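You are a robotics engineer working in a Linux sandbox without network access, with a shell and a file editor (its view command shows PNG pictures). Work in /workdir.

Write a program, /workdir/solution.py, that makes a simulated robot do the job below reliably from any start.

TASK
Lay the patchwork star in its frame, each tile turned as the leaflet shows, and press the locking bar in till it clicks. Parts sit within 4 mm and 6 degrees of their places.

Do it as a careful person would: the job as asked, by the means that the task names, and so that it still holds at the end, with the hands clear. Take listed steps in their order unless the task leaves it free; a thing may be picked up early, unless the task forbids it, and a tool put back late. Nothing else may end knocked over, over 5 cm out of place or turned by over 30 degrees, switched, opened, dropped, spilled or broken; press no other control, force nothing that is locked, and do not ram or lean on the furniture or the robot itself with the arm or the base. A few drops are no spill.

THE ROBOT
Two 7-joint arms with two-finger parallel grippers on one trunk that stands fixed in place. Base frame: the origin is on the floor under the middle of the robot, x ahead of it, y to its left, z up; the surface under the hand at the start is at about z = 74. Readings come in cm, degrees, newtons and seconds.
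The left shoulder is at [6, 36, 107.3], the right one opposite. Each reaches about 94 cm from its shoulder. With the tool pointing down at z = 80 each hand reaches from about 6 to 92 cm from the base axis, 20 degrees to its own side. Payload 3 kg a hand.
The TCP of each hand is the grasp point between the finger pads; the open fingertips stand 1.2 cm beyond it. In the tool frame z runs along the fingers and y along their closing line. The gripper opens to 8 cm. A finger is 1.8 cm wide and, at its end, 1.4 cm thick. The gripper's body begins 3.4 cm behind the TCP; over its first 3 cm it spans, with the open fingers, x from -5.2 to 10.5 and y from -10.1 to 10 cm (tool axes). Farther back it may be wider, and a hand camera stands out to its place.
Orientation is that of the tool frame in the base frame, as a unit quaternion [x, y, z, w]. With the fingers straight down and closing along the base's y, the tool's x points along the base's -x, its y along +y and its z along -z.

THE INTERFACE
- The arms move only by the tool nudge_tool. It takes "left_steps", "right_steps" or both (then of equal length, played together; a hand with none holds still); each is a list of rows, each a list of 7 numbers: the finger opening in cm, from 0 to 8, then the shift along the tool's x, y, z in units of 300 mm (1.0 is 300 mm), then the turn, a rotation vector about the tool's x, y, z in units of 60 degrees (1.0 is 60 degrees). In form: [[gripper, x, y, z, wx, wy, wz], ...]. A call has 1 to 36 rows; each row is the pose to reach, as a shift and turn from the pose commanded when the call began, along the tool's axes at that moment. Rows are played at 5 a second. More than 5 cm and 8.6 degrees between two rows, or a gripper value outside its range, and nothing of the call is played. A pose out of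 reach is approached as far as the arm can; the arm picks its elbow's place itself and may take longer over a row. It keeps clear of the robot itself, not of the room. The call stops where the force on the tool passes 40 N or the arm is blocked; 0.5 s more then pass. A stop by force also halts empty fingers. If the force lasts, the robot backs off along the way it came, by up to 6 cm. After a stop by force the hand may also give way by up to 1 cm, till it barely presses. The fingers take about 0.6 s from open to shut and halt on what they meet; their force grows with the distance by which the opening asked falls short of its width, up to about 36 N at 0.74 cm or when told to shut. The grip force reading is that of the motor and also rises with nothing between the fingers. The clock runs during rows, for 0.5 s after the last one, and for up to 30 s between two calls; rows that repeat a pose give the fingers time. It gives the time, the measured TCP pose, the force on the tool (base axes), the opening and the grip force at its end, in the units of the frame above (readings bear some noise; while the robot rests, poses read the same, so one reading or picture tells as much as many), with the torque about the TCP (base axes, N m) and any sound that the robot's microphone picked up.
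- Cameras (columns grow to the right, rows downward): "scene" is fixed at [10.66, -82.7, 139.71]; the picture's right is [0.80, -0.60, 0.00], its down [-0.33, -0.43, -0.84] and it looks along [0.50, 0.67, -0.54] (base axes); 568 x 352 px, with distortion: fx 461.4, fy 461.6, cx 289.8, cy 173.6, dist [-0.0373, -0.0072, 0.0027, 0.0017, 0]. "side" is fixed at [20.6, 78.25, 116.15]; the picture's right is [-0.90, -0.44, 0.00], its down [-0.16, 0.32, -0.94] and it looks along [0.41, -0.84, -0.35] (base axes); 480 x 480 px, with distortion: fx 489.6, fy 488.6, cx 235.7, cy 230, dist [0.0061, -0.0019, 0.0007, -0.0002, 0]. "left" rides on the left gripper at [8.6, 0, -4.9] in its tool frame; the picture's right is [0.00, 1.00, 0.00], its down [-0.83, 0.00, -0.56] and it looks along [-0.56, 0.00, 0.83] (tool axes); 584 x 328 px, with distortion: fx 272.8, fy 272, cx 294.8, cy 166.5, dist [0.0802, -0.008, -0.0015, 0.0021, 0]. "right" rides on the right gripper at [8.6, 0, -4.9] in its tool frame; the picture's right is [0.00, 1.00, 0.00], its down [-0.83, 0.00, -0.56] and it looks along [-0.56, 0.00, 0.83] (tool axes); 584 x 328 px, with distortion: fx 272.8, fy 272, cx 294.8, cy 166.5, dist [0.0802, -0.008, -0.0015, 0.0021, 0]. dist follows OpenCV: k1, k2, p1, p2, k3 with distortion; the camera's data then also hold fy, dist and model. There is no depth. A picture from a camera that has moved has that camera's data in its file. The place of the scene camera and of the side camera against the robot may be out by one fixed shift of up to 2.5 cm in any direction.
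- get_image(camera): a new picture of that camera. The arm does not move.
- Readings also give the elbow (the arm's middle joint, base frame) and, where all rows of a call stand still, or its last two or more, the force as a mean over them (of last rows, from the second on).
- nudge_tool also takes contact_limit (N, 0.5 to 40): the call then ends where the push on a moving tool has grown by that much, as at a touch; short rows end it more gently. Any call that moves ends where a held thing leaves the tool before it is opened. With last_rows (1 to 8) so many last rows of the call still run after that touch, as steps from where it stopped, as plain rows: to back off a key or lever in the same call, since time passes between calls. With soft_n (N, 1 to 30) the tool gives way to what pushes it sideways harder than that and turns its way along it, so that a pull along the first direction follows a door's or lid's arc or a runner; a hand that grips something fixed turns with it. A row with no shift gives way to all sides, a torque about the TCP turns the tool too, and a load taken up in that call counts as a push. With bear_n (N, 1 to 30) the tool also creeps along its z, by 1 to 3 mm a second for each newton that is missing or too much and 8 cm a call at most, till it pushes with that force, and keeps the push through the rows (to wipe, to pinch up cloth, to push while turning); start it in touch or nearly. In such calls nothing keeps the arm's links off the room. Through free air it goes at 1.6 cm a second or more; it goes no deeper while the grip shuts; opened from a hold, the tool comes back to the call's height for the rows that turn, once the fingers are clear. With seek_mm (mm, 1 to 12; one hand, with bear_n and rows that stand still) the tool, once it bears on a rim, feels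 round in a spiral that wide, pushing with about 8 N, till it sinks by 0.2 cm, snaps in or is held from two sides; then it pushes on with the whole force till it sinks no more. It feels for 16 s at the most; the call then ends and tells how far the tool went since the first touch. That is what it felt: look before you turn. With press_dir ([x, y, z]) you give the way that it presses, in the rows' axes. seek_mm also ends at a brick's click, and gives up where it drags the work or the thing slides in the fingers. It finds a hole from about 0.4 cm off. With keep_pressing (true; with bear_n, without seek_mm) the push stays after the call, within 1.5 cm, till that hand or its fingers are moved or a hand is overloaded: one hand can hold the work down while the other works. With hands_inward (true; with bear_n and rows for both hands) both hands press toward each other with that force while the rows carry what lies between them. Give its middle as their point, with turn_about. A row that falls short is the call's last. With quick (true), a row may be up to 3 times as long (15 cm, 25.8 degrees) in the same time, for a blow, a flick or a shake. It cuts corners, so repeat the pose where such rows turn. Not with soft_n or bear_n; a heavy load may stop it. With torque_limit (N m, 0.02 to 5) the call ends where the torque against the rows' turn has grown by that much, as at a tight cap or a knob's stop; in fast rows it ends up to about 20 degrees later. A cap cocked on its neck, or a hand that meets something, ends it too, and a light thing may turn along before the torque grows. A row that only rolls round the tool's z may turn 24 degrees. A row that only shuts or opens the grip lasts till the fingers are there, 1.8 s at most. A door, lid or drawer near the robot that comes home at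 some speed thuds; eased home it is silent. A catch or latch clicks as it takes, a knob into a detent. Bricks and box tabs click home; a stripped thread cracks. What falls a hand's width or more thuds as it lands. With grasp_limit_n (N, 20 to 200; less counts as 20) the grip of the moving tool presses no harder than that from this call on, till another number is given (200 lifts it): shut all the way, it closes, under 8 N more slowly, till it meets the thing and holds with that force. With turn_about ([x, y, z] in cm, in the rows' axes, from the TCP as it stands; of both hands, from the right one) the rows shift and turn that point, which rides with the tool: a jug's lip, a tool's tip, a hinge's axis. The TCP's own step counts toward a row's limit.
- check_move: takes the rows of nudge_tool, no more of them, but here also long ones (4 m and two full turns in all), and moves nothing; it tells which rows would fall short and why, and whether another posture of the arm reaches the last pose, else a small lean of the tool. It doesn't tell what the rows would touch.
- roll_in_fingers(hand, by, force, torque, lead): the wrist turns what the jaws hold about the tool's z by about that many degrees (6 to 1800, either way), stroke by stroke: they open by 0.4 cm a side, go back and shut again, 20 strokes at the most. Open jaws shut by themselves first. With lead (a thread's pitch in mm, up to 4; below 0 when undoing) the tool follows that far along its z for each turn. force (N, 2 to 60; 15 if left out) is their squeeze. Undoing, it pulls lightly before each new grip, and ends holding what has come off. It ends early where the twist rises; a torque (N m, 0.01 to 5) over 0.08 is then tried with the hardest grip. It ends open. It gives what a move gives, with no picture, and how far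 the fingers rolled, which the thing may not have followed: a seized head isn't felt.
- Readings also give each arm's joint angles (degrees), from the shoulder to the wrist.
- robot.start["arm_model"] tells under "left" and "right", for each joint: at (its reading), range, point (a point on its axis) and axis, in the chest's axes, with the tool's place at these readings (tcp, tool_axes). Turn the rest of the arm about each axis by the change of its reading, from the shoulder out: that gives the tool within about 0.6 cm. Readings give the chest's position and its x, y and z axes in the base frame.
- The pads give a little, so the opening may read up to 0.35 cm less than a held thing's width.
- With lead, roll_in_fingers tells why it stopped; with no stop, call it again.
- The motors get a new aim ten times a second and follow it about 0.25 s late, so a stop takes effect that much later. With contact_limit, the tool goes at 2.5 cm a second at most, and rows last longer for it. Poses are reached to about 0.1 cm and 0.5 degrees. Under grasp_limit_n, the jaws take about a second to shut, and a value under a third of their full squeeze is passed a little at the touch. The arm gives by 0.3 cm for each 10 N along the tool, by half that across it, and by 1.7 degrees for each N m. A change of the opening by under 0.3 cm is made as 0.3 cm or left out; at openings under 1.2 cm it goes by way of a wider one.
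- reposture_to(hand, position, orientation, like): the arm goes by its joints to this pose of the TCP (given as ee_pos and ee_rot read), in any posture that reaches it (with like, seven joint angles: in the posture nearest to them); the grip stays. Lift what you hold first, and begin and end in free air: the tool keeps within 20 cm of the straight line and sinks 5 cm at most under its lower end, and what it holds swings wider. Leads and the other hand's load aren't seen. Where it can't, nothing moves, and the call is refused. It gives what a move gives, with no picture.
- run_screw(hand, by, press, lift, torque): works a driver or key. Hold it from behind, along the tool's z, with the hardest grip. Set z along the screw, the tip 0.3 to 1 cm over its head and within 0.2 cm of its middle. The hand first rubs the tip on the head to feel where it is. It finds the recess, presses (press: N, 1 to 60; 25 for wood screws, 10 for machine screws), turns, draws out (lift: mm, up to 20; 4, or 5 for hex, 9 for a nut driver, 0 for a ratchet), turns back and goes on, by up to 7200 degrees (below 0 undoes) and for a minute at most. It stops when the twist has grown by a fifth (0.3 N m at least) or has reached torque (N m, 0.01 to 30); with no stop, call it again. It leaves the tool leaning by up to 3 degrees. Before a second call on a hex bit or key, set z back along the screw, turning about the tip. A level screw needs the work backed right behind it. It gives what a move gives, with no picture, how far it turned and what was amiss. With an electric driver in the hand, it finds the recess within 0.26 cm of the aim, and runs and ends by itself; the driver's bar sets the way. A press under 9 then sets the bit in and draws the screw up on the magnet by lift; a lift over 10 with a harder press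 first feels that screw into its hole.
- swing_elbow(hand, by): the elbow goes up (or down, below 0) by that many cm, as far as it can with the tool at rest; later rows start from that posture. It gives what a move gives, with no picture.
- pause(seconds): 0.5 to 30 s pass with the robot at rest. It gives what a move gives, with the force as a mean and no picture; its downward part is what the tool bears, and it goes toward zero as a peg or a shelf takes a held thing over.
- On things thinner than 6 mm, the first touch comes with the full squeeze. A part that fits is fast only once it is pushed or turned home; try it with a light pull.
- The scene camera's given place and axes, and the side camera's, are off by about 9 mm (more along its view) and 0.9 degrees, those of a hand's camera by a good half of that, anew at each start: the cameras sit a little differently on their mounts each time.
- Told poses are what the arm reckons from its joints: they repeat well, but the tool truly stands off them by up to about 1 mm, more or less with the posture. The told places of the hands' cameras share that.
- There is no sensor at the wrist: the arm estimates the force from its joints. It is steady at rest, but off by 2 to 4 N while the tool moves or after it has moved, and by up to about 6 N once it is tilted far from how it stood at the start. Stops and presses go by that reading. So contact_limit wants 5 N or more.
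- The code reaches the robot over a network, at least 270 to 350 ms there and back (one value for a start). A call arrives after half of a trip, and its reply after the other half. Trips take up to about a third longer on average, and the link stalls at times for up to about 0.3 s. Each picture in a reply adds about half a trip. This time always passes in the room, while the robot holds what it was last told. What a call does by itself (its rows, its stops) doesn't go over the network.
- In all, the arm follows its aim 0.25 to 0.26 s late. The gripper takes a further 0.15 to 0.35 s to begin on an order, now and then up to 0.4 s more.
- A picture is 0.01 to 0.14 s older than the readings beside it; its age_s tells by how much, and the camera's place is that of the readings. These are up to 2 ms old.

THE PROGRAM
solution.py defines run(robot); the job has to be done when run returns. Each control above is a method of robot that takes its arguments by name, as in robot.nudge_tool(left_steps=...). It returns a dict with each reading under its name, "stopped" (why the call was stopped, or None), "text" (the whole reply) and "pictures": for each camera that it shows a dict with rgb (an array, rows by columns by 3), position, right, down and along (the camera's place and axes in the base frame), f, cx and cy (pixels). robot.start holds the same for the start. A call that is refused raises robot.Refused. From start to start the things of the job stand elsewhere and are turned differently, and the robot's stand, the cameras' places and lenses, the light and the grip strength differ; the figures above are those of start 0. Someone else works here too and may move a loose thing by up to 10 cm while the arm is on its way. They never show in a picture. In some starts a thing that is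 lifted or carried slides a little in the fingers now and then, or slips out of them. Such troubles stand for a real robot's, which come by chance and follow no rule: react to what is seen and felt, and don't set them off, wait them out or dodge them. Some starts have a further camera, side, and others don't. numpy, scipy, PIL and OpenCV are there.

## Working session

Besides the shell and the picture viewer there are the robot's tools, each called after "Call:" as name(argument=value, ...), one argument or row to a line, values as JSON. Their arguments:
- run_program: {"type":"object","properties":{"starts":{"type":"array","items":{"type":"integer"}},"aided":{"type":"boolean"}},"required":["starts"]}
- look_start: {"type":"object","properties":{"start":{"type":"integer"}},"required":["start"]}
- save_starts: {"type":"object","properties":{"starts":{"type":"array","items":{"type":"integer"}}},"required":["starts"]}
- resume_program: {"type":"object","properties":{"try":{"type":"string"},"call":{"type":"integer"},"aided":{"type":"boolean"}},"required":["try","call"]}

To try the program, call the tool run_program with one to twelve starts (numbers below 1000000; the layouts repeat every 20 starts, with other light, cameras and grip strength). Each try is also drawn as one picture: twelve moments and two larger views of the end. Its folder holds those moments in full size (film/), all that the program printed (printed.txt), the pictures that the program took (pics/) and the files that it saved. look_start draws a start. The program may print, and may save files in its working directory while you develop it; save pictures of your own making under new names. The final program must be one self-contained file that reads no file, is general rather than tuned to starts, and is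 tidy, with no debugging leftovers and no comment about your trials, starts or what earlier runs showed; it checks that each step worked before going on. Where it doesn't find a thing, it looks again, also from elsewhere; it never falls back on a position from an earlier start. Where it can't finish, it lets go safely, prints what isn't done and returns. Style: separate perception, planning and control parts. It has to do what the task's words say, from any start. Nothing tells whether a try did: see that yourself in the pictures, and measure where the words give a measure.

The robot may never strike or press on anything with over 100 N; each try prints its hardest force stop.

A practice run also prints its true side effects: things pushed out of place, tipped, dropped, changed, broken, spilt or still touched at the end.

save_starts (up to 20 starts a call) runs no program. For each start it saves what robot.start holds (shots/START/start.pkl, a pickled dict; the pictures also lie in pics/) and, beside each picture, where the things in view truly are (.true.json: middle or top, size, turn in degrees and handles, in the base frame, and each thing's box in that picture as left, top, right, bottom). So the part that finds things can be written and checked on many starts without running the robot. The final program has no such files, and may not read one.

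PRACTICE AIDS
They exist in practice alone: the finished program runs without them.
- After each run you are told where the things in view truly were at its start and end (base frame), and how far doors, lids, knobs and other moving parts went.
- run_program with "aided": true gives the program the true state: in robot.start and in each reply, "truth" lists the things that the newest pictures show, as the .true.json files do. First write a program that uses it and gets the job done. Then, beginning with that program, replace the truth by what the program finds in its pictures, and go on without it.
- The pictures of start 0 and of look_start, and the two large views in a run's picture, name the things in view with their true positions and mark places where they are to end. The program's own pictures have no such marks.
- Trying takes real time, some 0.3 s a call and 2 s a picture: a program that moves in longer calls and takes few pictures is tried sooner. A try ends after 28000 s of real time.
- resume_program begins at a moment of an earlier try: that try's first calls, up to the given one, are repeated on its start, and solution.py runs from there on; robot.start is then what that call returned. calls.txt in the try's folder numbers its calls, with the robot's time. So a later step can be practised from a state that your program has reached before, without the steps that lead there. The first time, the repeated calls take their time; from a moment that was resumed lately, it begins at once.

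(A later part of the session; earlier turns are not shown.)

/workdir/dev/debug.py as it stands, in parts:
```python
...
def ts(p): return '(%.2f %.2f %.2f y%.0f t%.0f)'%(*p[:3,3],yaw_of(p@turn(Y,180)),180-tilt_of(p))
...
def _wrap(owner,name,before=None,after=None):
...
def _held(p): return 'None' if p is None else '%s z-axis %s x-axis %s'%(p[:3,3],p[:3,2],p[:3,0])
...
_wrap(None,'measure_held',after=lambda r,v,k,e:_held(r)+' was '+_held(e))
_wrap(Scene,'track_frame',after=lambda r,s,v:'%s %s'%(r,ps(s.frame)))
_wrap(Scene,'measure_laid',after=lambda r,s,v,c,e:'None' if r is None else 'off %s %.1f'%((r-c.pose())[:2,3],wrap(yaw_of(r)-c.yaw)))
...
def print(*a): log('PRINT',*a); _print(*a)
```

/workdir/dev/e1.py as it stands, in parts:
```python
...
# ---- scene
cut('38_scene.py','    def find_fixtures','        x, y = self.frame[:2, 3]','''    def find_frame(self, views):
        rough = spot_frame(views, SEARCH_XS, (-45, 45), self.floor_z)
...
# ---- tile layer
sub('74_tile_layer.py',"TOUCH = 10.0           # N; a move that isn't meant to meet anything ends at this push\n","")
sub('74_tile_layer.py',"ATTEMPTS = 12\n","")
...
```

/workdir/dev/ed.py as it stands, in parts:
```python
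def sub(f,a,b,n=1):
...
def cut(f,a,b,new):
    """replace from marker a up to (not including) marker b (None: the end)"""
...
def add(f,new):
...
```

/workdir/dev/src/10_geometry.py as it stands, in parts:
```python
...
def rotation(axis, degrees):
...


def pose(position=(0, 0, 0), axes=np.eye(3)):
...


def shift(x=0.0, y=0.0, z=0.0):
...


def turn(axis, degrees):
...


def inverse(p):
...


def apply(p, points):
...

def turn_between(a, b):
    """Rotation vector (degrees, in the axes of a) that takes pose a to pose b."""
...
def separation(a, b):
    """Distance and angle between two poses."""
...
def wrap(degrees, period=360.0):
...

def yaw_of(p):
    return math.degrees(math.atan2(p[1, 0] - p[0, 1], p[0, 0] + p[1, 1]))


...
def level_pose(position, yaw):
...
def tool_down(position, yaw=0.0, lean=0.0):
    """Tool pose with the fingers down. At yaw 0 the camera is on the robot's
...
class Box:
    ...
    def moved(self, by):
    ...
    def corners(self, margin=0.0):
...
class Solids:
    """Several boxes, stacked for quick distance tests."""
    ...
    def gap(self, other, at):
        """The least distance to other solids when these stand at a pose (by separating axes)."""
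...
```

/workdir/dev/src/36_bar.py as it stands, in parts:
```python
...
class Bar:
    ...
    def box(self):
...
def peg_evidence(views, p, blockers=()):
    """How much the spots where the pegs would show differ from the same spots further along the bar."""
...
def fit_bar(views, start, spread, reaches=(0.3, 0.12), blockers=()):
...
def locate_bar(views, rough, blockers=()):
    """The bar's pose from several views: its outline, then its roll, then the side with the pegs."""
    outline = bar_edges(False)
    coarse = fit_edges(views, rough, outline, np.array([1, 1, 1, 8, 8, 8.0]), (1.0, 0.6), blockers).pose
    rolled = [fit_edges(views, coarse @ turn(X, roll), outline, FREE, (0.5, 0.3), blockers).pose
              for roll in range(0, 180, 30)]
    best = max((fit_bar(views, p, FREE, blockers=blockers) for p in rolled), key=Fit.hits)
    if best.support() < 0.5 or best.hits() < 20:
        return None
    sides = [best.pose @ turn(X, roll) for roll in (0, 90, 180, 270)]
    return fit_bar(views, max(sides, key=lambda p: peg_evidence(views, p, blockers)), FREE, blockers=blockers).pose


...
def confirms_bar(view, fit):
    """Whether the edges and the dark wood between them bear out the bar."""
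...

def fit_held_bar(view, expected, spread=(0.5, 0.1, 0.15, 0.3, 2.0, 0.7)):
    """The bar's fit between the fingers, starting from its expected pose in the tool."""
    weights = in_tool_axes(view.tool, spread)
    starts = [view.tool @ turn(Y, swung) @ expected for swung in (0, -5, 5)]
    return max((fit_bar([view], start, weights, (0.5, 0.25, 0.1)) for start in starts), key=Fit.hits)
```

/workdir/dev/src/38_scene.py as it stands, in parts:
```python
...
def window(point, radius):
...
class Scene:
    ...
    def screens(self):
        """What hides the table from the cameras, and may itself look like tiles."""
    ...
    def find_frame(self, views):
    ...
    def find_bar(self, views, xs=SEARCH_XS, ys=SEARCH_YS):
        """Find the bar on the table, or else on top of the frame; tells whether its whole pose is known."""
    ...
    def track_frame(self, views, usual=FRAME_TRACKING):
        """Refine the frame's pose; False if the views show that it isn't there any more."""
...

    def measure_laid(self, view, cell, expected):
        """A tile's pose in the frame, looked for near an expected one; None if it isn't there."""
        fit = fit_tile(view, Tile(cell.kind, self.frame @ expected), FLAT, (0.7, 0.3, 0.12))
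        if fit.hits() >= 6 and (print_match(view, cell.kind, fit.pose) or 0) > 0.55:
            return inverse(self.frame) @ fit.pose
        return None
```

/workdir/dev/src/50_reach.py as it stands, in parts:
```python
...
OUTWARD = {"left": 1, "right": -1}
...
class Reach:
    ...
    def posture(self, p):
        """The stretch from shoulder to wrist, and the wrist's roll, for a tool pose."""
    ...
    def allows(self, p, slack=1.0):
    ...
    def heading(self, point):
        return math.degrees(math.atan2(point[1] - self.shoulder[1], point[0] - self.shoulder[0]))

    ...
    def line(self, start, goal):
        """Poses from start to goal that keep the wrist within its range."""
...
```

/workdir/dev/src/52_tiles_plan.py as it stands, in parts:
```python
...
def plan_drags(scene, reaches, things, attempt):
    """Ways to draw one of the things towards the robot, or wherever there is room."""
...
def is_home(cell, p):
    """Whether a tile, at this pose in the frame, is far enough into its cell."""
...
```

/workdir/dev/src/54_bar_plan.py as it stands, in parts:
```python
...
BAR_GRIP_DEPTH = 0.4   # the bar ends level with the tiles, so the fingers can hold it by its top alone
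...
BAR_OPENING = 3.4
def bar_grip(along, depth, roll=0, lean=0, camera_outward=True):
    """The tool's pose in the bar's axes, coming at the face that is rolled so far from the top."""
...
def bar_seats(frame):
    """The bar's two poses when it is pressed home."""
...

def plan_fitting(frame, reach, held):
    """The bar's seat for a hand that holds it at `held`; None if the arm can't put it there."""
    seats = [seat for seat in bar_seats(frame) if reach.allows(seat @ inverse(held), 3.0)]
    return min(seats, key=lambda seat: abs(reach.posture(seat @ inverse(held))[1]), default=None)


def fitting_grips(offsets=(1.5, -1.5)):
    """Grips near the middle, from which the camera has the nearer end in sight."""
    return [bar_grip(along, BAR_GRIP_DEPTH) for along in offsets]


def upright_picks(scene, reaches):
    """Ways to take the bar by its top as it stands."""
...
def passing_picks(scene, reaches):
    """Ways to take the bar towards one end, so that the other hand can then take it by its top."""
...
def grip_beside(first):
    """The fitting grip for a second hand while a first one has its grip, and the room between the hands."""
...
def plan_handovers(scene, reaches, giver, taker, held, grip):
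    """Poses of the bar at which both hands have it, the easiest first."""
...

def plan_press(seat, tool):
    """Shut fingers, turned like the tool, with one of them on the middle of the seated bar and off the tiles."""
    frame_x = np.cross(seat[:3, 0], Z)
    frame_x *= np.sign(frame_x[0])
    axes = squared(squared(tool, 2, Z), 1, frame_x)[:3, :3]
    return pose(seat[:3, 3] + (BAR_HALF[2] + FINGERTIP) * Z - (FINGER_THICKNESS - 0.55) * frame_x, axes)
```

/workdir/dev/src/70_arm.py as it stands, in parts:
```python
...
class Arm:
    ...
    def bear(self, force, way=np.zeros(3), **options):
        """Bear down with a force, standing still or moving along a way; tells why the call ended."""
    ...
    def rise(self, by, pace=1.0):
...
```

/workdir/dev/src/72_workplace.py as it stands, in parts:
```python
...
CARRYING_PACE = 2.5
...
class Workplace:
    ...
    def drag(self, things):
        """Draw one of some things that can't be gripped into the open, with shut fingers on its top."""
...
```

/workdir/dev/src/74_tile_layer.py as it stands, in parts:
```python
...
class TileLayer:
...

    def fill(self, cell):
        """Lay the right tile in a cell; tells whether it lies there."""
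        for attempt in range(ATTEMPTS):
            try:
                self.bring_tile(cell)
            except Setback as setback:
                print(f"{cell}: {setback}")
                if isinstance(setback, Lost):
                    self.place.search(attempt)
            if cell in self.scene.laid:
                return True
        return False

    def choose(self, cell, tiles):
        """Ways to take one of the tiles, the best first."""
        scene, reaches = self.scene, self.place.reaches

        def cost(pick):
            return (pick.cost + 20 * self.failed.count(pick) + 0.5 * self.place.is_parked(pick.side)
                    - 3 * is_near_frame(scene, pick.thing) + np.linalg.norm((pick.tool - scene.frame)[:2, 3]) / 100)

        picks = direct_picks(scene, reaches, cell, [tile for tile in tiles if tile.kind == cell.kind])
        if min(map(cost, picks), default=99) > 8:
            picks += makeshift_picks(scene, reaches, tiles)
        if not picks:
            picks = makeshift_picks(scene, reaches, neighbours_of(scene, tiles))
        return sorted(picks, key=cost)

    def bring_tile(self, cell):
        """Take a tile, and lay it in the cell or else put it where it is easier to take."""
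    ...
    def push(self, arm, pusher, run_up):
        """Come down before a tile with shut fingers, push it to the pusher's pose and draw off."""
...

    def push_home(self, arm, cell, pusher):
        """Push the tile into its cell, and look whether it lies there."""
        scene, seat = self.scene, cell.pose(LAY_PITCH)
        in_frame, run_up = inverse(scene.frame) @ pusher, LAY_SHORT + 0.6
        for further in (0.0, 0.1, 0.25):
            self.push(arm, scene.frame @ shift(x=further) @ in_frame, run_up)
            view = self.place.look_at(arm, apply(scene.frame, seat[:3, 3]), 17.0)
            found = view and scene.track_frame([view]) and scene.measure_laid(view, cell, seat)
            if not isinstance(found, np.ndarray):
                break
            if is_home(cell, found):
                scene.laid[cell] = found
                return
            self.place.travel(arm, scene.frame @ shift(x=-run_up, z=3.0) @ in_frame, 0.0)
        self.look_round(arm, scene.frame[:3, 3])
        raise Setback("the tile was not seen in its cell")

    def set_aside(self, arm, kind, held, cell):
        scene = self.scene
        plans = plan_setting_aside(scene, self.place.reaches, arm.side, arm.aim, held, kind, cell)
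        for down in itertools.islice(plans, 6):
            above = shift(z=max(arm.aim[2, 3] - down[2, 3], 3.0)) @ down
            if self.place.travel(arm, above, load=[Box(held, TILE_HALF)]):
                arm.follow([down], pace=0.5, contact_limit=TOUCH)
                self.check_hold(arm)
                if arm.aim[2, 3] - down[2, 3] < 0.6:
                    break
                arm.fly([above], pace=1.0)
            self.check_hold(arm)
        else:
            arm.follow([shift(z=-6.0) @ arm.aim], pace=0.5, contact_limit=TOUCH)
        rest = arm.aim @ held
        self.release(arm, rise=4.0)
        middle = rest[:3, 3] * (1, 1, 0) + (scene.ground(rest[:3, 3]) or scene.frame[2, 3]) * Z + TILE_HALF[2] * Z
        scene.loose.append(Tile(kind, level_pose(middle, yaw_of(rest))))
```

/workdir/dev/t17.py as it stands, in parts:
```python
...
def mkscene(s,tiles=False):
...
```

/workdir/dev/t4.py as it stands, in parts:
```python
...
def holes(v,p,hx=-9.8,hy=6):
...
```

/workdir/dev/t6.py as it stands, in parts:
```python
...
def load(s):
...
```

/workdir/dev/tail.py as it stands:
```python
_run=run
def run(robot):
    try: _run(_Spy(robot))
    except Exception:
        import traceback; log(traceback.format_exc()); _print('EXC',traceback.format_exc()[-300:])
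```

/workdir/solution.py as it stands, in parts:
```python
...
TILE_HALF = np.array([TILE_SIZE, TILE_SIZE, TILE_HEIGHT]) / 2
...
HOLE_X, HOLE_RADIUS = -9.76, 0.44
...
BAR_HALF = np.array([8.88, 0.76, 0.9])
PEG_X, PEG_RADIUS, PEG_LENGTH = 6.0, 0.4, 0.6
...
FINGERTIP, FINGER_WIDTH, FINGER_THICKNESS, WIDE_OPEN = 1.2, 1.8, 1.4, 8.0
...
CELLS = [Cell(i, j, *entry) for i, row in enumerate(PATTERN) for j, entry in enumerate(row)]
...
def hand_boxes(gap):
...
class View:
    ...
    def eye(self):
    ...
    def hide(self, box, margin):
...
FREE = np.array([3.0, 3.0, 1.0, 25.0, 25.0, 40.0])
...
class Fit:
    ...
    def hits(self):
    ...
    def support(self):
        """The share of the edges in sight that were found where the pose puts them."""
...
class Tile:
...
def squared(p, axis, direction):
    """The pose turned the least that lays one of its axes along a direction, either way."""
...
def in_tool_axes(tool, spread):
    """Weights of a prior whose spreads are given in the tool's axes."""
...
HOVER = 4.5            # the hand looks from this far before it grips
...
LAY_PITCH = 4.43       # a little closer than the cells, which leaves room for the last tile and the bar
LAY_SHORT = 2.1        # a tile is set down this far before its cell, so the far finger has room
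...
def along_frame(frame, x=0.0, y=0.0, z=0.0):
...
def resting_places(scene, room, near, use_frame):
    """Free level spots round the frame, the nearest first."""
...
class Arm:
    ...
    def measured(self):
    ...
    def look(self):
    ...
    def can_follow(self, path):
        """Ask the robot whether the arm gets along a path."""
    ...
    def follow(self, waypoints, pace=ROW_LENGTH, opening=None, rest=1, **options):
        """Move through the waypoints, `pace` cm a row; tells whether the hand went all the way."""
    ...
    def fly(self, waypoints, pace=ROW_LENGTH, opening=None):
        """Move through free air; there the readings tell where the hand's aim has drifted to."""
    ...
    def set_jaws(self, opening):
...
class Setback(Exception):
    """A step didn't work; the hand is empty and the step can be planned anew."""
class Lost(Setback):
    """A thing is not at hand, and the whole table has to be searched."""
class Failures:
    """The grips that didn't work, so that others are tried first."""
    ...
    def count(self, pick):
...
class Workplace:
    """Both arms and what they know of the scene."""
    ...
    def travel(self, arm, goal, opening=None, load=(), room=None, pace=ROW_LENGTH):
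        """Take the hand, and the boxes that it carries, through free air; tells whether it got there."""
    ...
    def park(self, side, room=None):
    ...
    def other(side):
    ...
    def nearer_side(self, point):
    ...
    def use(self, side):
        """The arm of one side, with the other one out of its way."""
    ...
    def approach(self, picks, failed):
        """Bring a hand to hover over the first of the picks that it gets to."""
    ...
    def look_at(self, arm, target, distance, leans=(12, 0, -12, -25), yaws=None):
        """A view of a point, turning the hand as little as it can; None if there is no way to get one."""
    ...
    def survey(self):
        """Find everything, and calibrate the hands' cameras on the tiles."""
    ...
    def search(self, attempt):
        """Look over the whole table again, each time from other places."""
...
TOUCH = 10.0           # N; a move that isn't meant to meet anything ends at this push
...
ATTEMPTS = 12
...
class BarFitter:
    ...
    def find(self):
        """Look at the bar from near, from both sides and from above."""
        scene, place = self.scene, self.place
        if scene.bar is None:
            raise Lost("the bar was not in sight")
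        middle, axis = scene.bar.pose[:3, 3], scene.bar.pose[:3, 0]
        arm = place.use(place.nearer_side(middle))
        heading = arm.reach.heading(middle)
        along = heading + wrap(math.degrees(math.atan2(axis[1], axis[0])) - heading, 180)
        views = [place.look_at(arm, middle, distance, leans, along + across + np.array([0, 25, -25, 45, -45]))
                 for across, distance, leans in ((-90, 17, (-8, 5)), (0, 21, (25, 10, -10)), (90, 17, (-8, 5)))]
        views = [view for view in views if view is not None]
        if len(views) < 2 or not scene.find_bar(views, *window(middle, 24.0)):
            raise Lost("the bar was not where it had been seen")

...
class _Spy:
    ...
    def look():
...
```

```bash
cd /workdir/dev; cat > src/76_bar_fitter.py <<'E'
# =============================================================================
# Control: fitting the locking bar
# =============================================================================
BAR_SQUEEZE = 0.6
BAR_TRACKING = np.array([0.4, 0.4, 0.15, 2.0, 2.0, 3.0])
FRAME_AT_HOLE = np.array([0.3, 0.3, 0.02, 0.05, 0.05, 0.08])
FEELING_FORCE, FEELING_WIDTH_MM = 5.0, 7
PRESSES = ((0.0, 25.0), (0.0, 38.0), (PEG_X, 38.0), (-PEG_X, 38.0), (0.0, 55.0))   # where on the bar, how hard
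ARM_GIVE = 0.03        # cm for each newton


class BarFitter:
    def __init__(self, workplace):
        self.place, self.scene = workplace, workplace.scene
        self.failed = Failures()
        self.clicked = False

    def lock(self):
        """Fit the bar and press it home; tells whether it clicked and sits in its place."""
        for attempt in range(ATTEMPTS):
            try:
                self.find()
                if not is_in_slot(self.scene):
                    self.clicked = False
                    self.fit(*self.take())
                    self.find()
                if is_in_slot(self.scene) and self.press():
                    return True
            except Setback as setback:
                print(f"the locking bar: {setback}")
                if isinstance(setback, Lost):
                    self.place.search(attempt)
        return False

    def find(self):
        """Look at the bar from near, from both sides and from above."""
        scene, place = self.scene, self.place
        if scene.bar is None:
            raise Lost("it was not in sight")
        middle, axis = scene.bar.pose[:3, 3], scene.bar.pose[:3, 0]
        arm = place.use(place.nearer_side(middle))
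        heading = arm.reach.heading(middle)
        along = heading + wrap(math.degrees(math.atan2(axis[1], axis[0])) - heading, 180)
        views = [place.look_at(arm, middle, distance, leans, along + across + np.array([0, 25, -25, 45, -45]))
                 for across, distance, leans in ((-90, 17, (-8, 5)), (0, 21, (25, 10, -10)), (90, 17, (-8, 5)))]
        views = [view for view in views if view is not None]
        if len(views) < 2 or not scene.find_bar(views, *window(middle, 24.0)):
            raise Lost("it was not where it had been seen")
        scene.track_frame(views)

    def take(self):
        """Get the bar into a hand by its top; gives that arm and the bar's pose in its tool."""
        scene, reaches = self.scene, self.place.reaches
        picks = upright_picks(scene, reaches) + passing_picks(scene, reaches)
        if not picks:
            self.place.drag([scene.bar])
            raise Setback("it had to be drawn into the open first")
        pick = self.place.approach(sorted(picks, key=lambda p: p.cost + 20 * self.failed.count(p)), self.failed)
        arm = self.place.arms[pick.side]
        try:
            held = self.grip(arm, pick)
        except Setback:
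            self.failed.add(pick)
            raise
        lift = max(scene.floor_z + 4.0 - scene.bar.pose[2, 3], 2.0)
        scene.bar = None
        arm.rise(lift)
        self.check_hold(arm, held)
        return (arm, held) if holds_by_top(held) else self.hand_over(arm, held)

    def grip(self, arm, pick):
        scene, view = self.scene, arm.look()
        fit = fit_bar([view], scene.bar.pose, BAR_TRACKING, (0.5, 0.25, 0.12), scene.screens())
        if not confirms_bar(view, fit):
            raise Setback("it was not under the hand")
        scene.bar.pose = fit.pose
        arm.fly([pick.hover], opening=pick.opening)
        arm.follow([pick.tool], pace=0.4, contact_limit=TOUCH)
        if separation(arm.aim, pick.tool)[0] < 0.3:
            arm.set_jaws(BAR_SQUEEZE)
            if self.is_holding(arm):
                return between_fingers(inverse(arm.aim) @ fit.pose)
        arm.set_jaws(pick.opening)
        arm.fly([pick.hover], pace=1.0)
        raise Setback("the fingers didn't get hold of it")

    @staticmethod
    def is_holding(arm):
        return arm.opening == BAR_SQUEEZE and BAR_SQUEEZE + 0.5 < arm.gap < 2.1

    def check_hold(self, arm, held):
        if not self.is_holding(arm):
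            self.let_go(arm, held)
            raise Setback("it slipped out of the fingers")

    def let_go(self, arm, held):
        bar = arm.aim @ held
        self.scene.bar = Bar(level_pose((*bar[:2, 3], min(bar[2, 3], self.scene.tile_top_z)), yaw_of(bar)))
        self.scene.bar.pose[:3, :3] = rotation(Z, math.degrees(math.atan2(bar[1, 0], bar[0, 0])))
        arm.set_jaws(BAR_OPENING)
        arm.rise(3.5)

    def carry(self, arm, held, goal):
        arrived = self.place.travel(arm, goal, load=Bar(held).boxes(), pace=CARRYING_PACE)
        self.check_hold(arm, held)
        return arrived

    def put_down(self, arm, held):
        """Lay the bar on a free spot, to take it anew from there."""
        for down in itertools.islice(plan_bar_rests(self.scene, arm.reach, arm.aim, held), 6):
            if self.carry(arm, held, shift(z=3.0) @ down):
                break
        arm.follow([shift(z=self.scene.table_z - arm.aim[2, 3]) @ arm.aim], pace=0.5, contact_limit=TOUCH)
        self.let_go(arm, held)

    def hand_over(self, giver, held):
        """Present the bar to the other hand, which takes it by its top."""
        scene, place = self.scene, self.place
        taker = place.arms[place.other(giver.side)]
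        grip = grip_beside(inverse(held))[0]
        for p in plan_handovers(scene, place.reaches, giver.side, taker.side, held, grip)[:8]:
            if not (taker.can_follow(taker.reach.line(taker.aim, p @ grip))
                    and self.carry(giver, held, p @ inverse(held))):
                continue
            if self.take_over(taker, giver, held, grip):
                giver.set_jaws(BAR_OPENING)
                giver.fly([giver.aim @ shift(z=-5)], pace=1.0)
                place.park(giver.side, scene.room(more=self.boxes(taker, inverse(grip))))
                self.check_hold(taker, inverse(grip))
                return taker, inverse(grip)
            place.park(taker.side, scene.room(more=self.boxes(giver, held)))
            self.check_hold(giver, held)
        self.put_down(giver, held)
        raise Setback("the hands didn't meet")

    @staticmethod
    def boxes(arm, held):
        """A hand and the bar in it, where they are now."""
        return [box.moved(arm.aim) for box in hand_boxes(arm.gap) + Bar(held).boxes()]

    def take_over(self, taker, giver, held, grip):
        """Grip the bar that the other hand presents; tells whether that worked."""
        p, room = giver.measured @ held, self.scene.room(more=self.boxes(giver, held))
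        hover = p @ grip @ shift(z=-HOVER)
        if not (self.place.travel(taker, hover @ shift(z=-4), BAR_OPENING, room=room)
                and taker.can_follow([hover, p @ grip]) and taker.fly([hover])):
            return False
        view = taker.look()
        fit = fit_presented_bar(view, p, [box.moved(giver.aim) for box in hand_boxes(giver.gap)])
        if not confirms_bar(view, fit):
            return False
        tool = fit.pose @ grip
        taker.fly([tool @ shift(z=-2)])
        if taker.follow([tool], pace=0.4, contact_limit=TOUCH):
            taker.set_jaws(BAR_SQUEEZE)
        if not self.is_holding(taker):
            taker.set_jaws(BAR_OPENING)
            taker.fly([hover], pace=1.0)
        return self.is_holding(taker)

    def fit(self, arm, held):
        """Stand the held bar in the frame with its pegs in their holes."""
        scene = self.scene
        for _ in range(4):
            down = plan_fitting(scene.frame, arm.reach, held)
            if down is None or not self.carry(arm, held, along_frame(scene.frame, x=-2.3, z=2.0) @ down):
                break
            view = arm.look()
            held = measure_held_bar(view, held)
            view.hide(Box(view.tool @ held, BAR_HALF), 0.1)
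            if not scene.track_frame([view], FRAME_AT_HOLE):
                self.place.find_frame(arm, Bar(held).boxes())
                continue
            down = plan_fitting(scene.frame, arm.reach, held)
            if down is not None and self.insert(arm, held, down):
                self.let_go(arm, held)
                return
        self.put_down(arm, held)
        raise Setback("the pegs didn't find their holes")

    def insert(self, arm, held, down):
        """Feel for the holes with the pegs; False, with the bar raised again, if they didn't sink in."""
        arm.fly([shift(z=2.0) @ down, shift(z=PEG_LENGTH + 0.5) @ down], pace=1.0)
        self.check_hold(arm, held)
        outcome = arm.bear(FEELING_FORCE, seek_mm=FEELING_WIDTH_MM)
        self.check_hold(arm, held)
        if "sank" in outcome and arm.measured[2, 3] - down[2, 3] < PEG_LENGTH:
            return True
        arm.rise(2.0)
        return False

    def press(self):
        """Press on the bar, harder each time, till it clicks; tells whether it then sits in its place."""
        scene = self.scene
        arm = self.place.use(self.place.nearer_side(scene.bar.pose[:3, 3]))
        for along, force in PRESSES:
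            if self.clicked:
                break
            tool = plan_press(scene.frame, arm.reach, along)
            if not self.place.travel(arm, shift(z=2.0) @ tool, 0.0):
                raise Setback("the hand didn't get over it")
            arm.sounds.clear()
            arm.follow([shift(z=0.5) @ tool], pace=0.5, rest=0)
            arm.follow([shift(z=-ARM_GIVE * force) @ tool], pace=0.15, rest=3)
            arm.rise(tool[2, 3] + 3.0 - arm.aim[2, 3])
            self.clicked = any(word in sound for sound in arm.sounds for word in ("snap", "click"))
        self.find()
        return self.clicked and is_seated(scene)


E
cat > e2.py <<'E'
from ed import *
cut('54_bar_plan.py','def plan_fitting','def fitting_grips','''def bar_misfit(scene):
    """How far each peg is from being home, in the frame's axes."""
    pegs = apply(inverse(scene.frame) @ scene.bar.pose, [(x, 0, -BAR_HALF[2]) for x in (-PEG_X, PEG_X)])
    return abs(pegs[np.argsort(pegs[:, 1])] - [(HOLE_X, y, 0) for y in (-PEG_X, PEG_X)]).max(0)


def is_in_slot(scene):
    """Whether the bar stands with both pegs in their holes, ready to be pressed."""
    return (bar_misfit(scene) < (0.35, 0.4, 0.42)).all()


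def is_seated(scene):
    return (bar_misfit(scene) < (0.35, 0.4, 0.25)).all()


def holds_by_top(held):
    return held[2, 2] < -0.99 and held[2, 3] > FINGERTIP + BAR_HALF[2] - BAR_GRIP_DEPTH - 0.25


def plan_fitting(frame, reach, held):
    """The tool's pose that seats a bar held at `held`; None if the arm doesn't get there."""
    tools = [seat @ inverse(held) for seat in bar_seats(frame)]
    return min((tool for tool in tools if reach.allows(tool, 3.0)),
               key=lambda tool: abs(reach.posture(tool)[1]), default=None)


''')
cut('54_bar_plan.py','def plan_press',None,'''def plan_press(frame, reach, along):
    """Shut fingers on the seated bar, one of them standing on it and neither over the tiles."""
    place = apply(frame, (HOLE_X + 0.5 - FINGER_THICKNESS, along, 2 * BAR_HALF[2] + FINGERTIP))
    tools = [tool_down(place, yaw_of(frame) + yaw) for yaw in (90, -90)]
    return min(tools, key=lambda tool: abs(reach.posture(tool)[1]))


def plan_bar_rests(scene, reach, tool, held):
    """Tool poses that lay a held bar on a free level spot, the nearest first."""
    room, hand = scene.room(), Solids(hand_boxes(BAR_OPENING))
    now = tool @ held
    level = squared(now, 1 + int(abs(now[2, 2]) > abs(now[2, 1])), Z)
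    height = (level[:3, 3] - Bar(level).box().corners())[:, 2].max()
    surround = Solids([Box(np.eye(4), BAR_HALF + 3.0 * (abs(level[2, :3]) < 0.5))])
    for spot in resting_places(scene, room, now[:3, 3], use_frame=False):
        p = pose(spot + (height - TILE_HALF[2]) * Z, level[:3, :3])
        down = p @ inverse(held)
        if surround.gap(room, shift(z=0.3) @ p) > 0 and reach.allows(down, 2.0) and hand.gap(room, down) > 0:
            yield down


''')
cut('36_bar.py','def fit_held_bar',None,'''def between_fingers(held):
    """A bar's pose in the tool once the fingers have shut on two of its faces."""
    flush = squared(held, 1 + int(abs(held[1, 2]) > abs(held[1, 1])), Y)
    flush[1, 3] = 0.0
    return flush


def fit_presented_bar(view, expected, blockers):
    """The fit of a bar in the other hand; that hand's readings count for much unless the bar has slid."""
    steady = fit_bar([view], expected, np.array([0.3, 0.3, 0.15, 0.5, 0.5, 0.5]), (0.5, 0.25, 0.12), blockers)
    if steady.support() > 0.75:
        return steady
    slid = fit_bar([view], expected, np.array([0.5, 0.5, 0.5, 4.0, 4.0, 4.0]), (0.9, 0.5, 0.25, 0.12), blockers)
    return slid if slid.hits() > 1.2 * steady.hits() else steady


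def measure_held_bar(view, expected):
    """The bar's pose between the fingers, in the tool's axes; only a clear slide changes its depth and pitch."""
    def fit_from(start, depth, pitch):
        weights = in_tool_axes(view.tool, (0.5, 0.1, depth, 0.3, pitch, 0.7))
        return fit_bar([view], view.tool @ start, weights, (0.5, 0.25, 0.1))

    steady = fit_from(expected, 0.03, 0.3)
    slid = max((fit_from(turn(Y, swung) @ expected, 0.15, 2.0) for swung in (0, -6, 6)), key=Fit.hits)
    if slid.hits() > 1.25 * steady.hits() + 2:
        return between_fingers(inverse(view.tool) @ slid.pose)
    return shift(x=(inverse(view.tool) @ steady.pose - expected)[0, 3]) @ expected


''')
sub('36_bar.py','''    return fit_bar(views, max(sides, key=lambda p: peg_evidence(views, p, blockers)), FREE, blockers=blockers).pose''',
'''    likeliest = max(sides, key=lambda p: peg_evidence(views, p, blockers) + 0.01 * p[2, 2])
    return fit_bar(views, likeliest, FREE, blockers=blockers).pose''')
sub('76_bar_fitter.py','''        self.scene.bar = Bar(level_pose((*bar[:2, 3], min(bar[2, 3], self.scene.tile_top_z)), yaw_of(bar)))
        self.scene.bar.pose[:3, :3] = rotation(Z, math.degrees(math.atan2(bar[1, 0], bar[0, 0])))
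''','''        place = (*bar[:2, 3], min(bar[2, 3], self.scene.tile_top_z))
        self.scene.bar = Bar(level_pose(place, bearing(bar[:3, 0])))
''')
sub('76_bar_fitter.py',"math.degrees(math.atan2(axis[1], axis[0]))","bearing(axis)")
sub('50_reach.py',"math.degrees(math.atan2(point[1] - self.shoulder[1], point[0] - self.shoulder[0]))","bearing(point - self.shoulder)")
sub('10_geometry.py',"def yaw_of(p):","def bearing(direction):\n    return math.degrees(math.atan2(direction[1], direction[0]))\n\n\ndef yaw_of(p):")
cut('74_tile_layer.py','    def fill','    def choose','''    def fill(self, cell):
        """Lay the right tile in a cell; tells whether it lies there."""
        for attempt in range(ATTEMPTS):
            try:
                self.bring_tile(cell)
            except Setback as setback:
                print(f"{cell}: {setback}")
                if isinstance(setback, Lost):
                    self.check_cell(cell)
                    self.place.search(attempt)
            if cell in self.scene.laid:
                return True
        return False

    def check_cell(self, cell, arm=None):
        """Look into a cell; gives the pose in the frame of the tile that belongs there, if it is about there."""
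        scene, seat = self.scene, cell.pose(LAY_PITCH)
        middle = apply(scene.frame, seat[:3, 3])
        view = self.place.look_at(arm or self.place.use(self.place.nearer_side(middle)), middle, 17.0)
        if view is None or not scene.track_frame([view]):
            return None
        found = scene.measure_laid(view, cell, seat)
        if found is not None and is_home(cell, found):
            scene.add_laid(cell, found)
        return found

''')
cut('74_tile_layer.py','    def push_home','    def set_aside','''    def push_home(self, arm, cell, pusher):
        """Push the tile into its cell, and look whether it lies there."""
        scene = self.scene
        in_frame, run_up = inverse(scene.frame) @ pusher, LAY_SHORT + 0.6
        for further in (0.0, 0.1, 0.25):
            if further and not self.place.travel(arm, scene.frame @ shift(x=-run_up, z=3.0) @ in_frame, 0.0):
                break
            self.push(arm, scene.frame @ shift(x=further) @ in_frame, run_up)
            if self.check_cell(cell, arm) is None or cell in scene.laid:
                break
        if cell not in scene.laid:
            raise Lost("the tile was not seen in its cell")

''')
sub('38_scene.py','''    def measure_laid(''','''    def add_laid(self, cell, p):
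        self.laid[cell] = p
        self.loose = [tile for tile in self.loose if separation(tile.pose, self.frame @ p)[0] > 1.7]

    def measure_laid(''')
open('/workdir/dev/src/90_run.py','w').write('''def run(robot):
    place = Workplace(robot)
    place.survey()
    layer = TileLayer(place)
    if all(layer.fill(cell) for cell in CELLS):
        print("bar", BarFitter(place).lock())
    for side in OUTWARD:
        place.park(side)
''')
E
python3 e2.py; cat >> debug.py <<'E'
def _b(b): return None if b is None else (b.pose,b.half)
def _state(place,**more):
    sc=place.scene
    return dict(tz=sc.table_z,frame=sc.frame,leaflet=sc.leaflet,mat=_b(sc.mat),tray=_b(sc.tray),bar=sc.bar and sc.bar.pose,rests=[_b(r) for r in sc.rests],
        loose=[(t.kind,t.pose) for t in sc.loose],laid=[(CELLS.index(c),p) for c,p in sc.laid.items()],
        arms={k:(a.aim,a.opening,a.camera.correction,a.camera.greys) for k,a in place.arms.items()},**more)
_ST=open('states.pk','wb')
def _save(place,what,**more):
    _pk.dump((_N[1],what,_state(place,**more)),_ST); _ST.flush(); return 'STATE #%d'%_N[1]
def _restore(robot,S):
    place=Workplace(robot); sc=place.scene; B=lambda b:b and Box(*b)
    sc.table_z,sc.frame,sc.leaflet,sc.mat,sc.tray=S['tz'],S['frame'],S['leaflet'],B(S['mat']),B(S['tray'])
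    sc.bar=None if S['bar'] is None else Bar(S['bar']); sc.rests=[B(r) for r in S['rests']]
    sc.loose=[Tile(*t) for t in S['loose']]; sc.laid={CELLS[i]:p for i,p in S['laid']}
    for k,a in place.arms.items(): a.aim,a.opening,a.camera.correction,a.camera.greys=S['arms'][k]
    return place
_wrap(TileLayer,'fill',before=lambda s,c:_save(s.place,'fill',cell=CELLS.index(c)))
_wrap(BarFitter,'lock',before=lambda s:_save(s.place,'lock'))
_wrap(BarFitter,'fit',before=lambda s,a,h:_save(s.place,'fit',side=a.side,held=h)+' '+_held(h))
_wrap(BarFitter,'press',before=lambda s:_save(s.place,'press'))
_wrap(BarFitter,'find',after=lambda r,s:'misfit %s'%bar_misfit(s.scene))
_wrap(BarFitter,'insert',before=lambda s,a,h,d:ts(d),after=lambda r,s,a,h,d:r)
_wrap(BarFitter,'put_down',before=lambda *a:'')
_wrap(Workplace,'drag',before=lambda *a:'')
_wrap(None,'measure_held_bar',after=lambda r,v,e:_held(r))
_wrap(None,'fit_presented_bar',after=lambda r,v,e,b:'%d %.2f %s %s'%(r.hits(),r.support(),(inverse(e)@r.pose)[:3,3],turn_between(e,r.pose)))
E
sed -i "s/_wrap(Scene,'track_frame',after=lambda r,s,v:/_wrap(Scene,'track_frame',after=lambda r,s,*v:/" debug.py
cat > mkstate.py <<'E'
import pickle,sys,base64
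run,call=sys.argv[1],int(sys.argv[2]); f=open('/workdir/runs/%s/states.pk'%run,'rb'); S=None
while True:
    try: n,w,s=pickle.load(f)
    except EOFError: break
    if n==call: S=s
open('/workdir/dev/st.py','w').write('import base64\nS=_pk.loads(base64.b64decode(%r))\n'%base64.b64encode(pickle.dumps(S)))
E
cd ..; dev/build.sh dev/debug.py dev/tail.py; python3 -m pyflakes solution.py 2>/dev/null | head; cd dev; cat > t20.py <<'E'
from t17 import *
for s in (16,0,7):
    sc,R=mkscene(s)
    print(s,sc.bar.pose[:3,3],sc.bar.pose[:3,0],len(passing_picks(sc,R)))
    for d in itertools.islice(plan_drags(sc,R,[sc.bar],1),3): print('  ',d.side,d.tool[:3,3],d.tool[:3,2],d.tool[:3,1],d.way)
    held=inverse(bar_grip(1.5,.4)); tool=plan_fitting(sc.frame,R['left'],held); sc.bar=None
    for d in itertools.islice(plan_bar_rests(sc,R['left'],shift(z=3)@tool,held),2): print('  rest',(d@held)[:3,3],sc.frame[:3,3])
    print(holds_by_top(held),plan_press(sc.frame,R['left'],0)[:3,3])
E
python3 t20.py
```

```text
2571 solution.py
16 [ 86.69 -36.4   75.78] [ 0.11 -0.99 -0.  ] 15
   right [ 87.72 -36.25  78.06] [ 0.26 -0.   -0.97] [-0.96 -0.1  -0.26] [-3.55 -3.52  0.  ]
   right [ 87.72 -36.25  78.06] [ 0.26 -0.   -0.97] [0.96 0.1  0.26] [-3.55 -3.52  0.  ]
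   right [ 87.24 -36.3   77.93] [ 0.26 -0.   -0.97] [-0.1   0.99 -0.03] [-3.55 -3.52  0.  ]
  rest [51.77  1.16 74.87] [72.27  1.09 75.8 ]
  rest [51.77 -0.34 74.87] [72.27  1.09 75.8 ]
True [61.61  1.12 78.79]
0 [ 73.74 -52.82  75.65] [0.97 0.23 0.06] 5
   right [ 73.74 -52.82  77.63] [-0.  0. -1.] [-0.98 -0.18  0.  ] [-5.    0.01  0.  ]
   right [ 73.74 -52.82  77.63] [ 0. -0. -1.] [0.98 0.18 0.  ] [-5.    0.01  0.  ]
   right [ 73.74 -52.82  77.63] [ 0.  0. -1.] [-0.18  0.98  0.  ] [-5.    0.01  0.  ]
  rest [46.76 -8.9  74.92] [67.26 -8.94 75.85]
  rest [ 46.75 -10.4   74.92] [67.26 -8.94 75.85]
True [56.6  -8.92 78.85]
7 [ 74.51 -47.85  75.56] [0.97 0.22 0.07] 8
   right [ 74.51 -47.85  77.55] [-0.  0. -1.] [-0.99 -0.17  0.  ] [-5. -0.  0.]
   right [ 74.51 -47.85  77.55] [ 0. -0. -1.] [0.99 0.17 0.  ] [-5. -0.  0.]
   right [ 74.51 -47.85  77.55] [ 0.  0. -1.] [-0.17  0.99  0.  ] [-5. -0.  0.]
  rest [51.86 -3.9  74.96] [72.36 -3.9  75.89]
  rest [51.86 -5.4  74.96] [72.36 -3.9  75.89]
True [61.7  -3.9  78.88]
```

Call:
run_program(
  starts=[16,9,3,12],
)

```text
start 16: the program ran to its end; ended at 993 s after 568 calls; force stops 0; side effects: none; picture: runs/012_start16/film.png
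truly, at the start (base frame, cm): plain tile middle [56.3, -8.7, 75.6], turned -18.0 degrees; star point tile middle [73.4, 18.9, 75.9], turned 51.0 degrees; star point tile middle [75.6, -41.5, 75.9], turned -38.0 degrees; plain tile middle [56.0, 6.8, 75.6], turned 139.0 degrees; star point tile middle [81.2, 18.0, 75.9], turned -147.0 degrees; pinwheel tile middle [64.4, -34.4, 75.9], turned -164.0 degrees; pinwheel tile middle [77.0, 43.1, 75.9], turned -60.0 degrees; star point tile middle [80.9, -15.9, 75.9], turned -4.0 degrees; star point tile middle [80.6, 26.2, 75.9], turned -4.0 degrees; pinwheel tile middle [86.5, 42.2, 75.9], turned -111.0 degrees; pinwheel tile middle [72.1, -32.0, 75.9], turned -176.0 degrees; star point tile middle [72.2, -15.9, 75.9], turned 175.0 degrees; plain tile middle [79.2, -26.4, 75.9], turned -129.0 degrees; star point tile middle [77.6, 35.1, 75.9], turned 27.0 degrees; star point tile middle [72.4, -23.9, 75.9], turned 3.0 degrees; plain tile middle [58.7, 16.7, 75.9], turned -22.0 degrees
truly, at the end (base frame, cm): plain tile middle [78.7, 7.9, 76.7], turned -90.0 degrees; star point tile middle [78.7, 3.5, 76.7], turned 90.0 degrees; star point tile middle [65.4, 3.5, 76.7], turned 0.0 degrees; plain tile middle [78.6, -5.4, 76.7], turned 90.0 degrees; star point tile middle [74.2, 7.9, 76.7], turned -90.0 degrees; pinwheel tile middle [69.9, 3.5, 76.7], turned 180.0 degrees; pinwheel tile middle [74.3, 3.5, 76.7], turned 90.0 degrees; star point tile middle [69.8, -5.3, 76.7], turned 90.0 degrees; star point tile middle [65.4, -0.9, 76.7], turned -90.0 degrees; pinwheel tile middle [69.8, -0.9, 76.7], turned -90.0 degrees; pinwheel tile middle [74.4, -0.9, 76.7], turned 0.0 degrees; star point tile middle [78.8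, -0.9, 76.7], turned 180.0 degrees; plain tile middle [65.4, -5.4, 76.7], turned -90.0 degrees; star point tile middle [69.8, 7.9, 76.7], turned 180.0 degrees; star point tile middle [74.2, -5.3, 76.7], turned 0.0 degrees; plain tile middle [65.4, 7.9, 76.7], turned 0.0 degrees
the pinwheel tile of row 3, place 3: seen from near, the grip had no room
bar True

start 9: the program ran to its end; ended at 966 s after 551 calls; force stops 0; side effects: none; picture: runs/012_start9/film.png
truly, at the start (base frame, cm): plain tile middle [50.6, -14.9, 75.5], turned 171.0 degrees; star point tile middle [66.7, 13.8, 75.9], turned -28.0 degrees; star point tile middle [65.7, -34.7, 75.9], turned 18.0 degrees; plain tile middle [58.4, 19.0, 75.9], turned 148.0 degrees; star point tile middle [69.1, 32.7, 75.9], turned -112.0 degrees; pinwheel tile middle [58.4, -40.9, 75.9], turned -57.0 degrees; pinwheel tile middle [78.7, 33.8, 75.9], turned 180.0 degrees; star point tile middle [75.9, -25.9, 75.9], turned -4.0 degrees; star point tile middle [84.8, 22.7, 75.4], turned -7.0 degrees; pinwheel tile middle [76.2, 15.3, 75.9], turned 126.0 degrees; pinwheel tile middle [65.9, -43.1, 75.9], turned -78.0 degrees; star point tile middle [67.2, -25.9, 75.9], turned 175.0 degrees; plain tile middle [82.8, -34.5, 75.8], turned -119.0 degrees; star point tile middle [65.5, 6.5, 75.9], turned -9.0 degrees; star point tile middle [75.2, -32.5, 75.9], turned 82.0 degrees; plain tile middle [56.1, -26.2, 75.9], turned 83.0 degrees
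truly, at the end (base frame, cm): plain tile middle [74.0, -2.2, 76.7], turned -90.0 degrees; star point tile middle [69.6, -2.2, 76.7], turned -90.0 degrees; star point tile middle [69.7, -15.6, 76.7], turned 0.0 degrees; plain tile middle [60.7, -2.3, 76.7], turned -180.0 degrees; star point tile middle [65.1, -2.3, 76.7], turned -180.0 degrees; pinwheel tile middle [69.6, -6.6, 76.7], turned 90.0 degrees; pinwheel tile middle [69.7, -11.1, 76.7], turned 0.0 degrees; star point tile middle [65.2, -15.6, 76.7], turned 90.0 degrees; star point tile middle [60.9, -11.1, 76.7], turned -90.0 degrees; pinwheel tile middle [65.2, -6.7, 76.7], turned -180.0 degrees; pinwheel tile middle [65.3, -11.1, 76.7], turned -90.0 degrees; star point tile middle [74.1, -11.1, 76.7], turned -180.0 degrees; plain tile middle [60.8, -15.7, 76.7], turned -90.0 degrees; star point tile middle [74.0, -6.6, 76.7], turned 90.0 degrees; star point tile middle [60.8, -6.7, 76.7], turned 0.0 degrees; plain tile middle [74.1, -15.6, 76.7], turned 90.0 degrees
bar True

start 3: the program ran to its end; ended at 904 s after 524 calls; force stops 0; side effects: none; picture: runs/012_start3/film.png
truly, at the start (base frame, cm): plain tile middle [51.8, 25.5, 75.7], turned 83.0 degrees; star point tile middle [75.8, 25.0, 75.9], turned 51.0 degrees; star point tile middle [74.8, -25.3, 75.9], turned 63.0 degrees; plain tile middle [51.4, 16.5, 75.6], turned -20.0 degrees; star point tile middle [83.8, 27.2, 75.6], turned 139.0 degrees; pinwheel tile middle [52.4, -21.7, 75.9], turned -65.0 degrees; pinwheel tile middle [63.4, 37.6, 75.9], turned -111.0 degrees; star point tile middle [78.5, -18.0, 75.9], turned -100.0 degrees; star point tile middle [78.2, 42.9, 75.9], turned 81.0 degrees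; pinwheel tile middle [70.4, 16.9, 75.9], turned 33.0 degrees; pinwheel tile middle [67.1, -32.0, 75.9], turned -176.0 degrees; star point tile middle [66.0, -14.3, 75.9], turned 83.0 degrees; plain tile middle [81.7, -32.5, 75.9], turned -178.0 degrees; star point tile middle [70.9, 40.2, 75.9], turned -142.0 degrees; star point tile middle [65.1, -23.0, 75.9], turned -116.0 degrees; plain tile middle [56.5, -12.8, 75.9], turned 93.0 degrees
truly, at the end (base frame, cm): plain tile middle [60.7, -5.6, 76.7], turned -180.0 degrees; star point tile middle [69.6, -5.5, 76.7], turned 0.0 degrees; star point tile middle [65.1, -5.6, 76.7], turned 90.0 degrees; plain tile middle [74.0, -5.5, 76.7], turned 90.0 degrees; star point tile middle [60.7, -1.2, 76.7], turned -89.0 degrees; pinwheel tile middle [69.6, -1.1, 76.7], turned 1.0 degrees; pinwheel tile middle [65.2, -1.1, 76.7], turned -89.0 degrees; star point tile middle [60.5, 3.2, 76.7], turned 0.0 degrees; star point tile middle [69.5, 7.7, 76.7], turned -89.0 degrees; pinwheel tile middle [69.6, 3.3, 76.7], turned 91.0 degrees; pinwheel tile middle [65.0, 3.3, 76.7], turned -180.0 degrees; star point tile middle [74.0, 3.3, 76.7], turned 91.0 degrees; plain tile middle [60.5, 7.6, 76.7], turned -90.0 degrees; star point tile middle [74.0, -1.1, 76.7], turned -179.0 degrees; star point tile middle [64.9, 7.7, 76.7], turned -180.0 degrees; plain tile middle [73.9, 7.7, 76.7], turned 91.0 degrees
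bar True

start 12: the program ran to its end; ended at 1113 s after 654 calls; force stops 0; side effects: none; picture: runs/012_start12/film.png
truly, at the start (base frame, cm): plain tile middle [52.7, -15.2, 75.9], turned 0.0 degrees; star point tile middle [73.5, 7.1, 75.9], turned -87.0 degrees; star point tile middle [78.7, -43.9, 75.9], turned 151.0 degrees; plain tile middle [50.8, -4.9, 75.5], turned 10.0 degrees; star point tile middle [67.0, 16.1, 75.9], turned 3.0 degrees; pinwheel tile middle [59.8, -25.0, 75.9], turned 34.0 degrees; pinwheel tile middle [68.8, 30.4, 75.9], turned 147.0 degrees; star point tile middle [77.9, -25.3, 75.9], turned -36.0 degrees; star point tile middle [83.8, 18.6, 75.6], turned 142.0 degrees; pinwheel tile middle [74.4, 16.9, 75.9], turned -116.0 degrees; pinwheel tile middle [67.1, -42.0, 75.9], turned -176.0 degrees; star point tile middle [67.2, -25.9, 75.9], turned 175.0 degrees; plain tile middle [75.9, -33.8, 75.9], turned -178.0 degrees; star point tile middle [84.6, 26.3, 75.5], turned -46.0 degrees; star point tile middle [67.4, -33.9, 75.9], turned 3.0 degrees; plain tile middle [58.0, -40.8, 75.9], turned 160.0 degrees
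truly, at the end (base frame, cm): plain tile middle [74.0, -2.3, 76.7], turned -90.0 degrees; star point tile middle [65.1, -2.4, 76.7], turned -180.0 degrees; star point tile middle [69.7, -15.8, 76.7], turned 0.0 degrees; plain tile middle [74.1, -15.6, 76.7], turned 90.0 degrees; star point tile middle [74.0, -6.7, 76.7], turned 90.0 degrees; pinwheel tile middle [69.6, -6.9, 76.7], turned 90.0 degrees; pinwheel tile middle [65.2, -11.2, 76.7], turned -90.0 degrees; star point tile middle [60.8, -11.3, 76.7], turned -90.0 degrees; star point tile middle [60.8, -6.8, 76.7], turned 1.0 degrees; pinwheel tile middle [65.2, -6.8, 76.7], turned -180.0 degrees; pinwheel tile middle [69.6, -11.3, 76.7], turned 0.0 degrees; star point tile middle [69.6, -2.5, 76.7], turned -90.0 degrees; plain tile middle [60.7, -2.4, 76.7], turned -89.0 degrees; star point tile middle [65.3, -15.6, 76.7], turned 90.0 degrees; star point tile middle [74.0, -11.1, 76.7], turned -180.0 degrees; plain tile middle [60.9, -15.7, 76.7], turned -180.0 degrees
the locking bar: it was not where it had been seen
the locking bar: it was not where it had been seen
bar True
```

```bash
cd /workdir; for r in runs/012_*; do echo == $r; grep -c "^fill" $r/log.txt; grep "PRINT\|^set_aside\|^drag\|Error" $r/log.txt | cut -c1-150; done
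```

```text
== runs/012_start12
16
set_aside 
set_aside 
set_aside 
set_aside 
PRINT the locking bar: it was not where it had been seen
PRINT the locking bar: it was not where it had been seen
PRINT bar True
== runs/012_start16
16
PRINT the pinwheel tile of row 3, place 3: seen from near, the grip had no room
set_aside 
PRINT bar True
== runs/012_start3
16
set_aside 
PRINT bar True
== runs/012_start9
16
set_aside 
set_aside 
PRINT bar True
```

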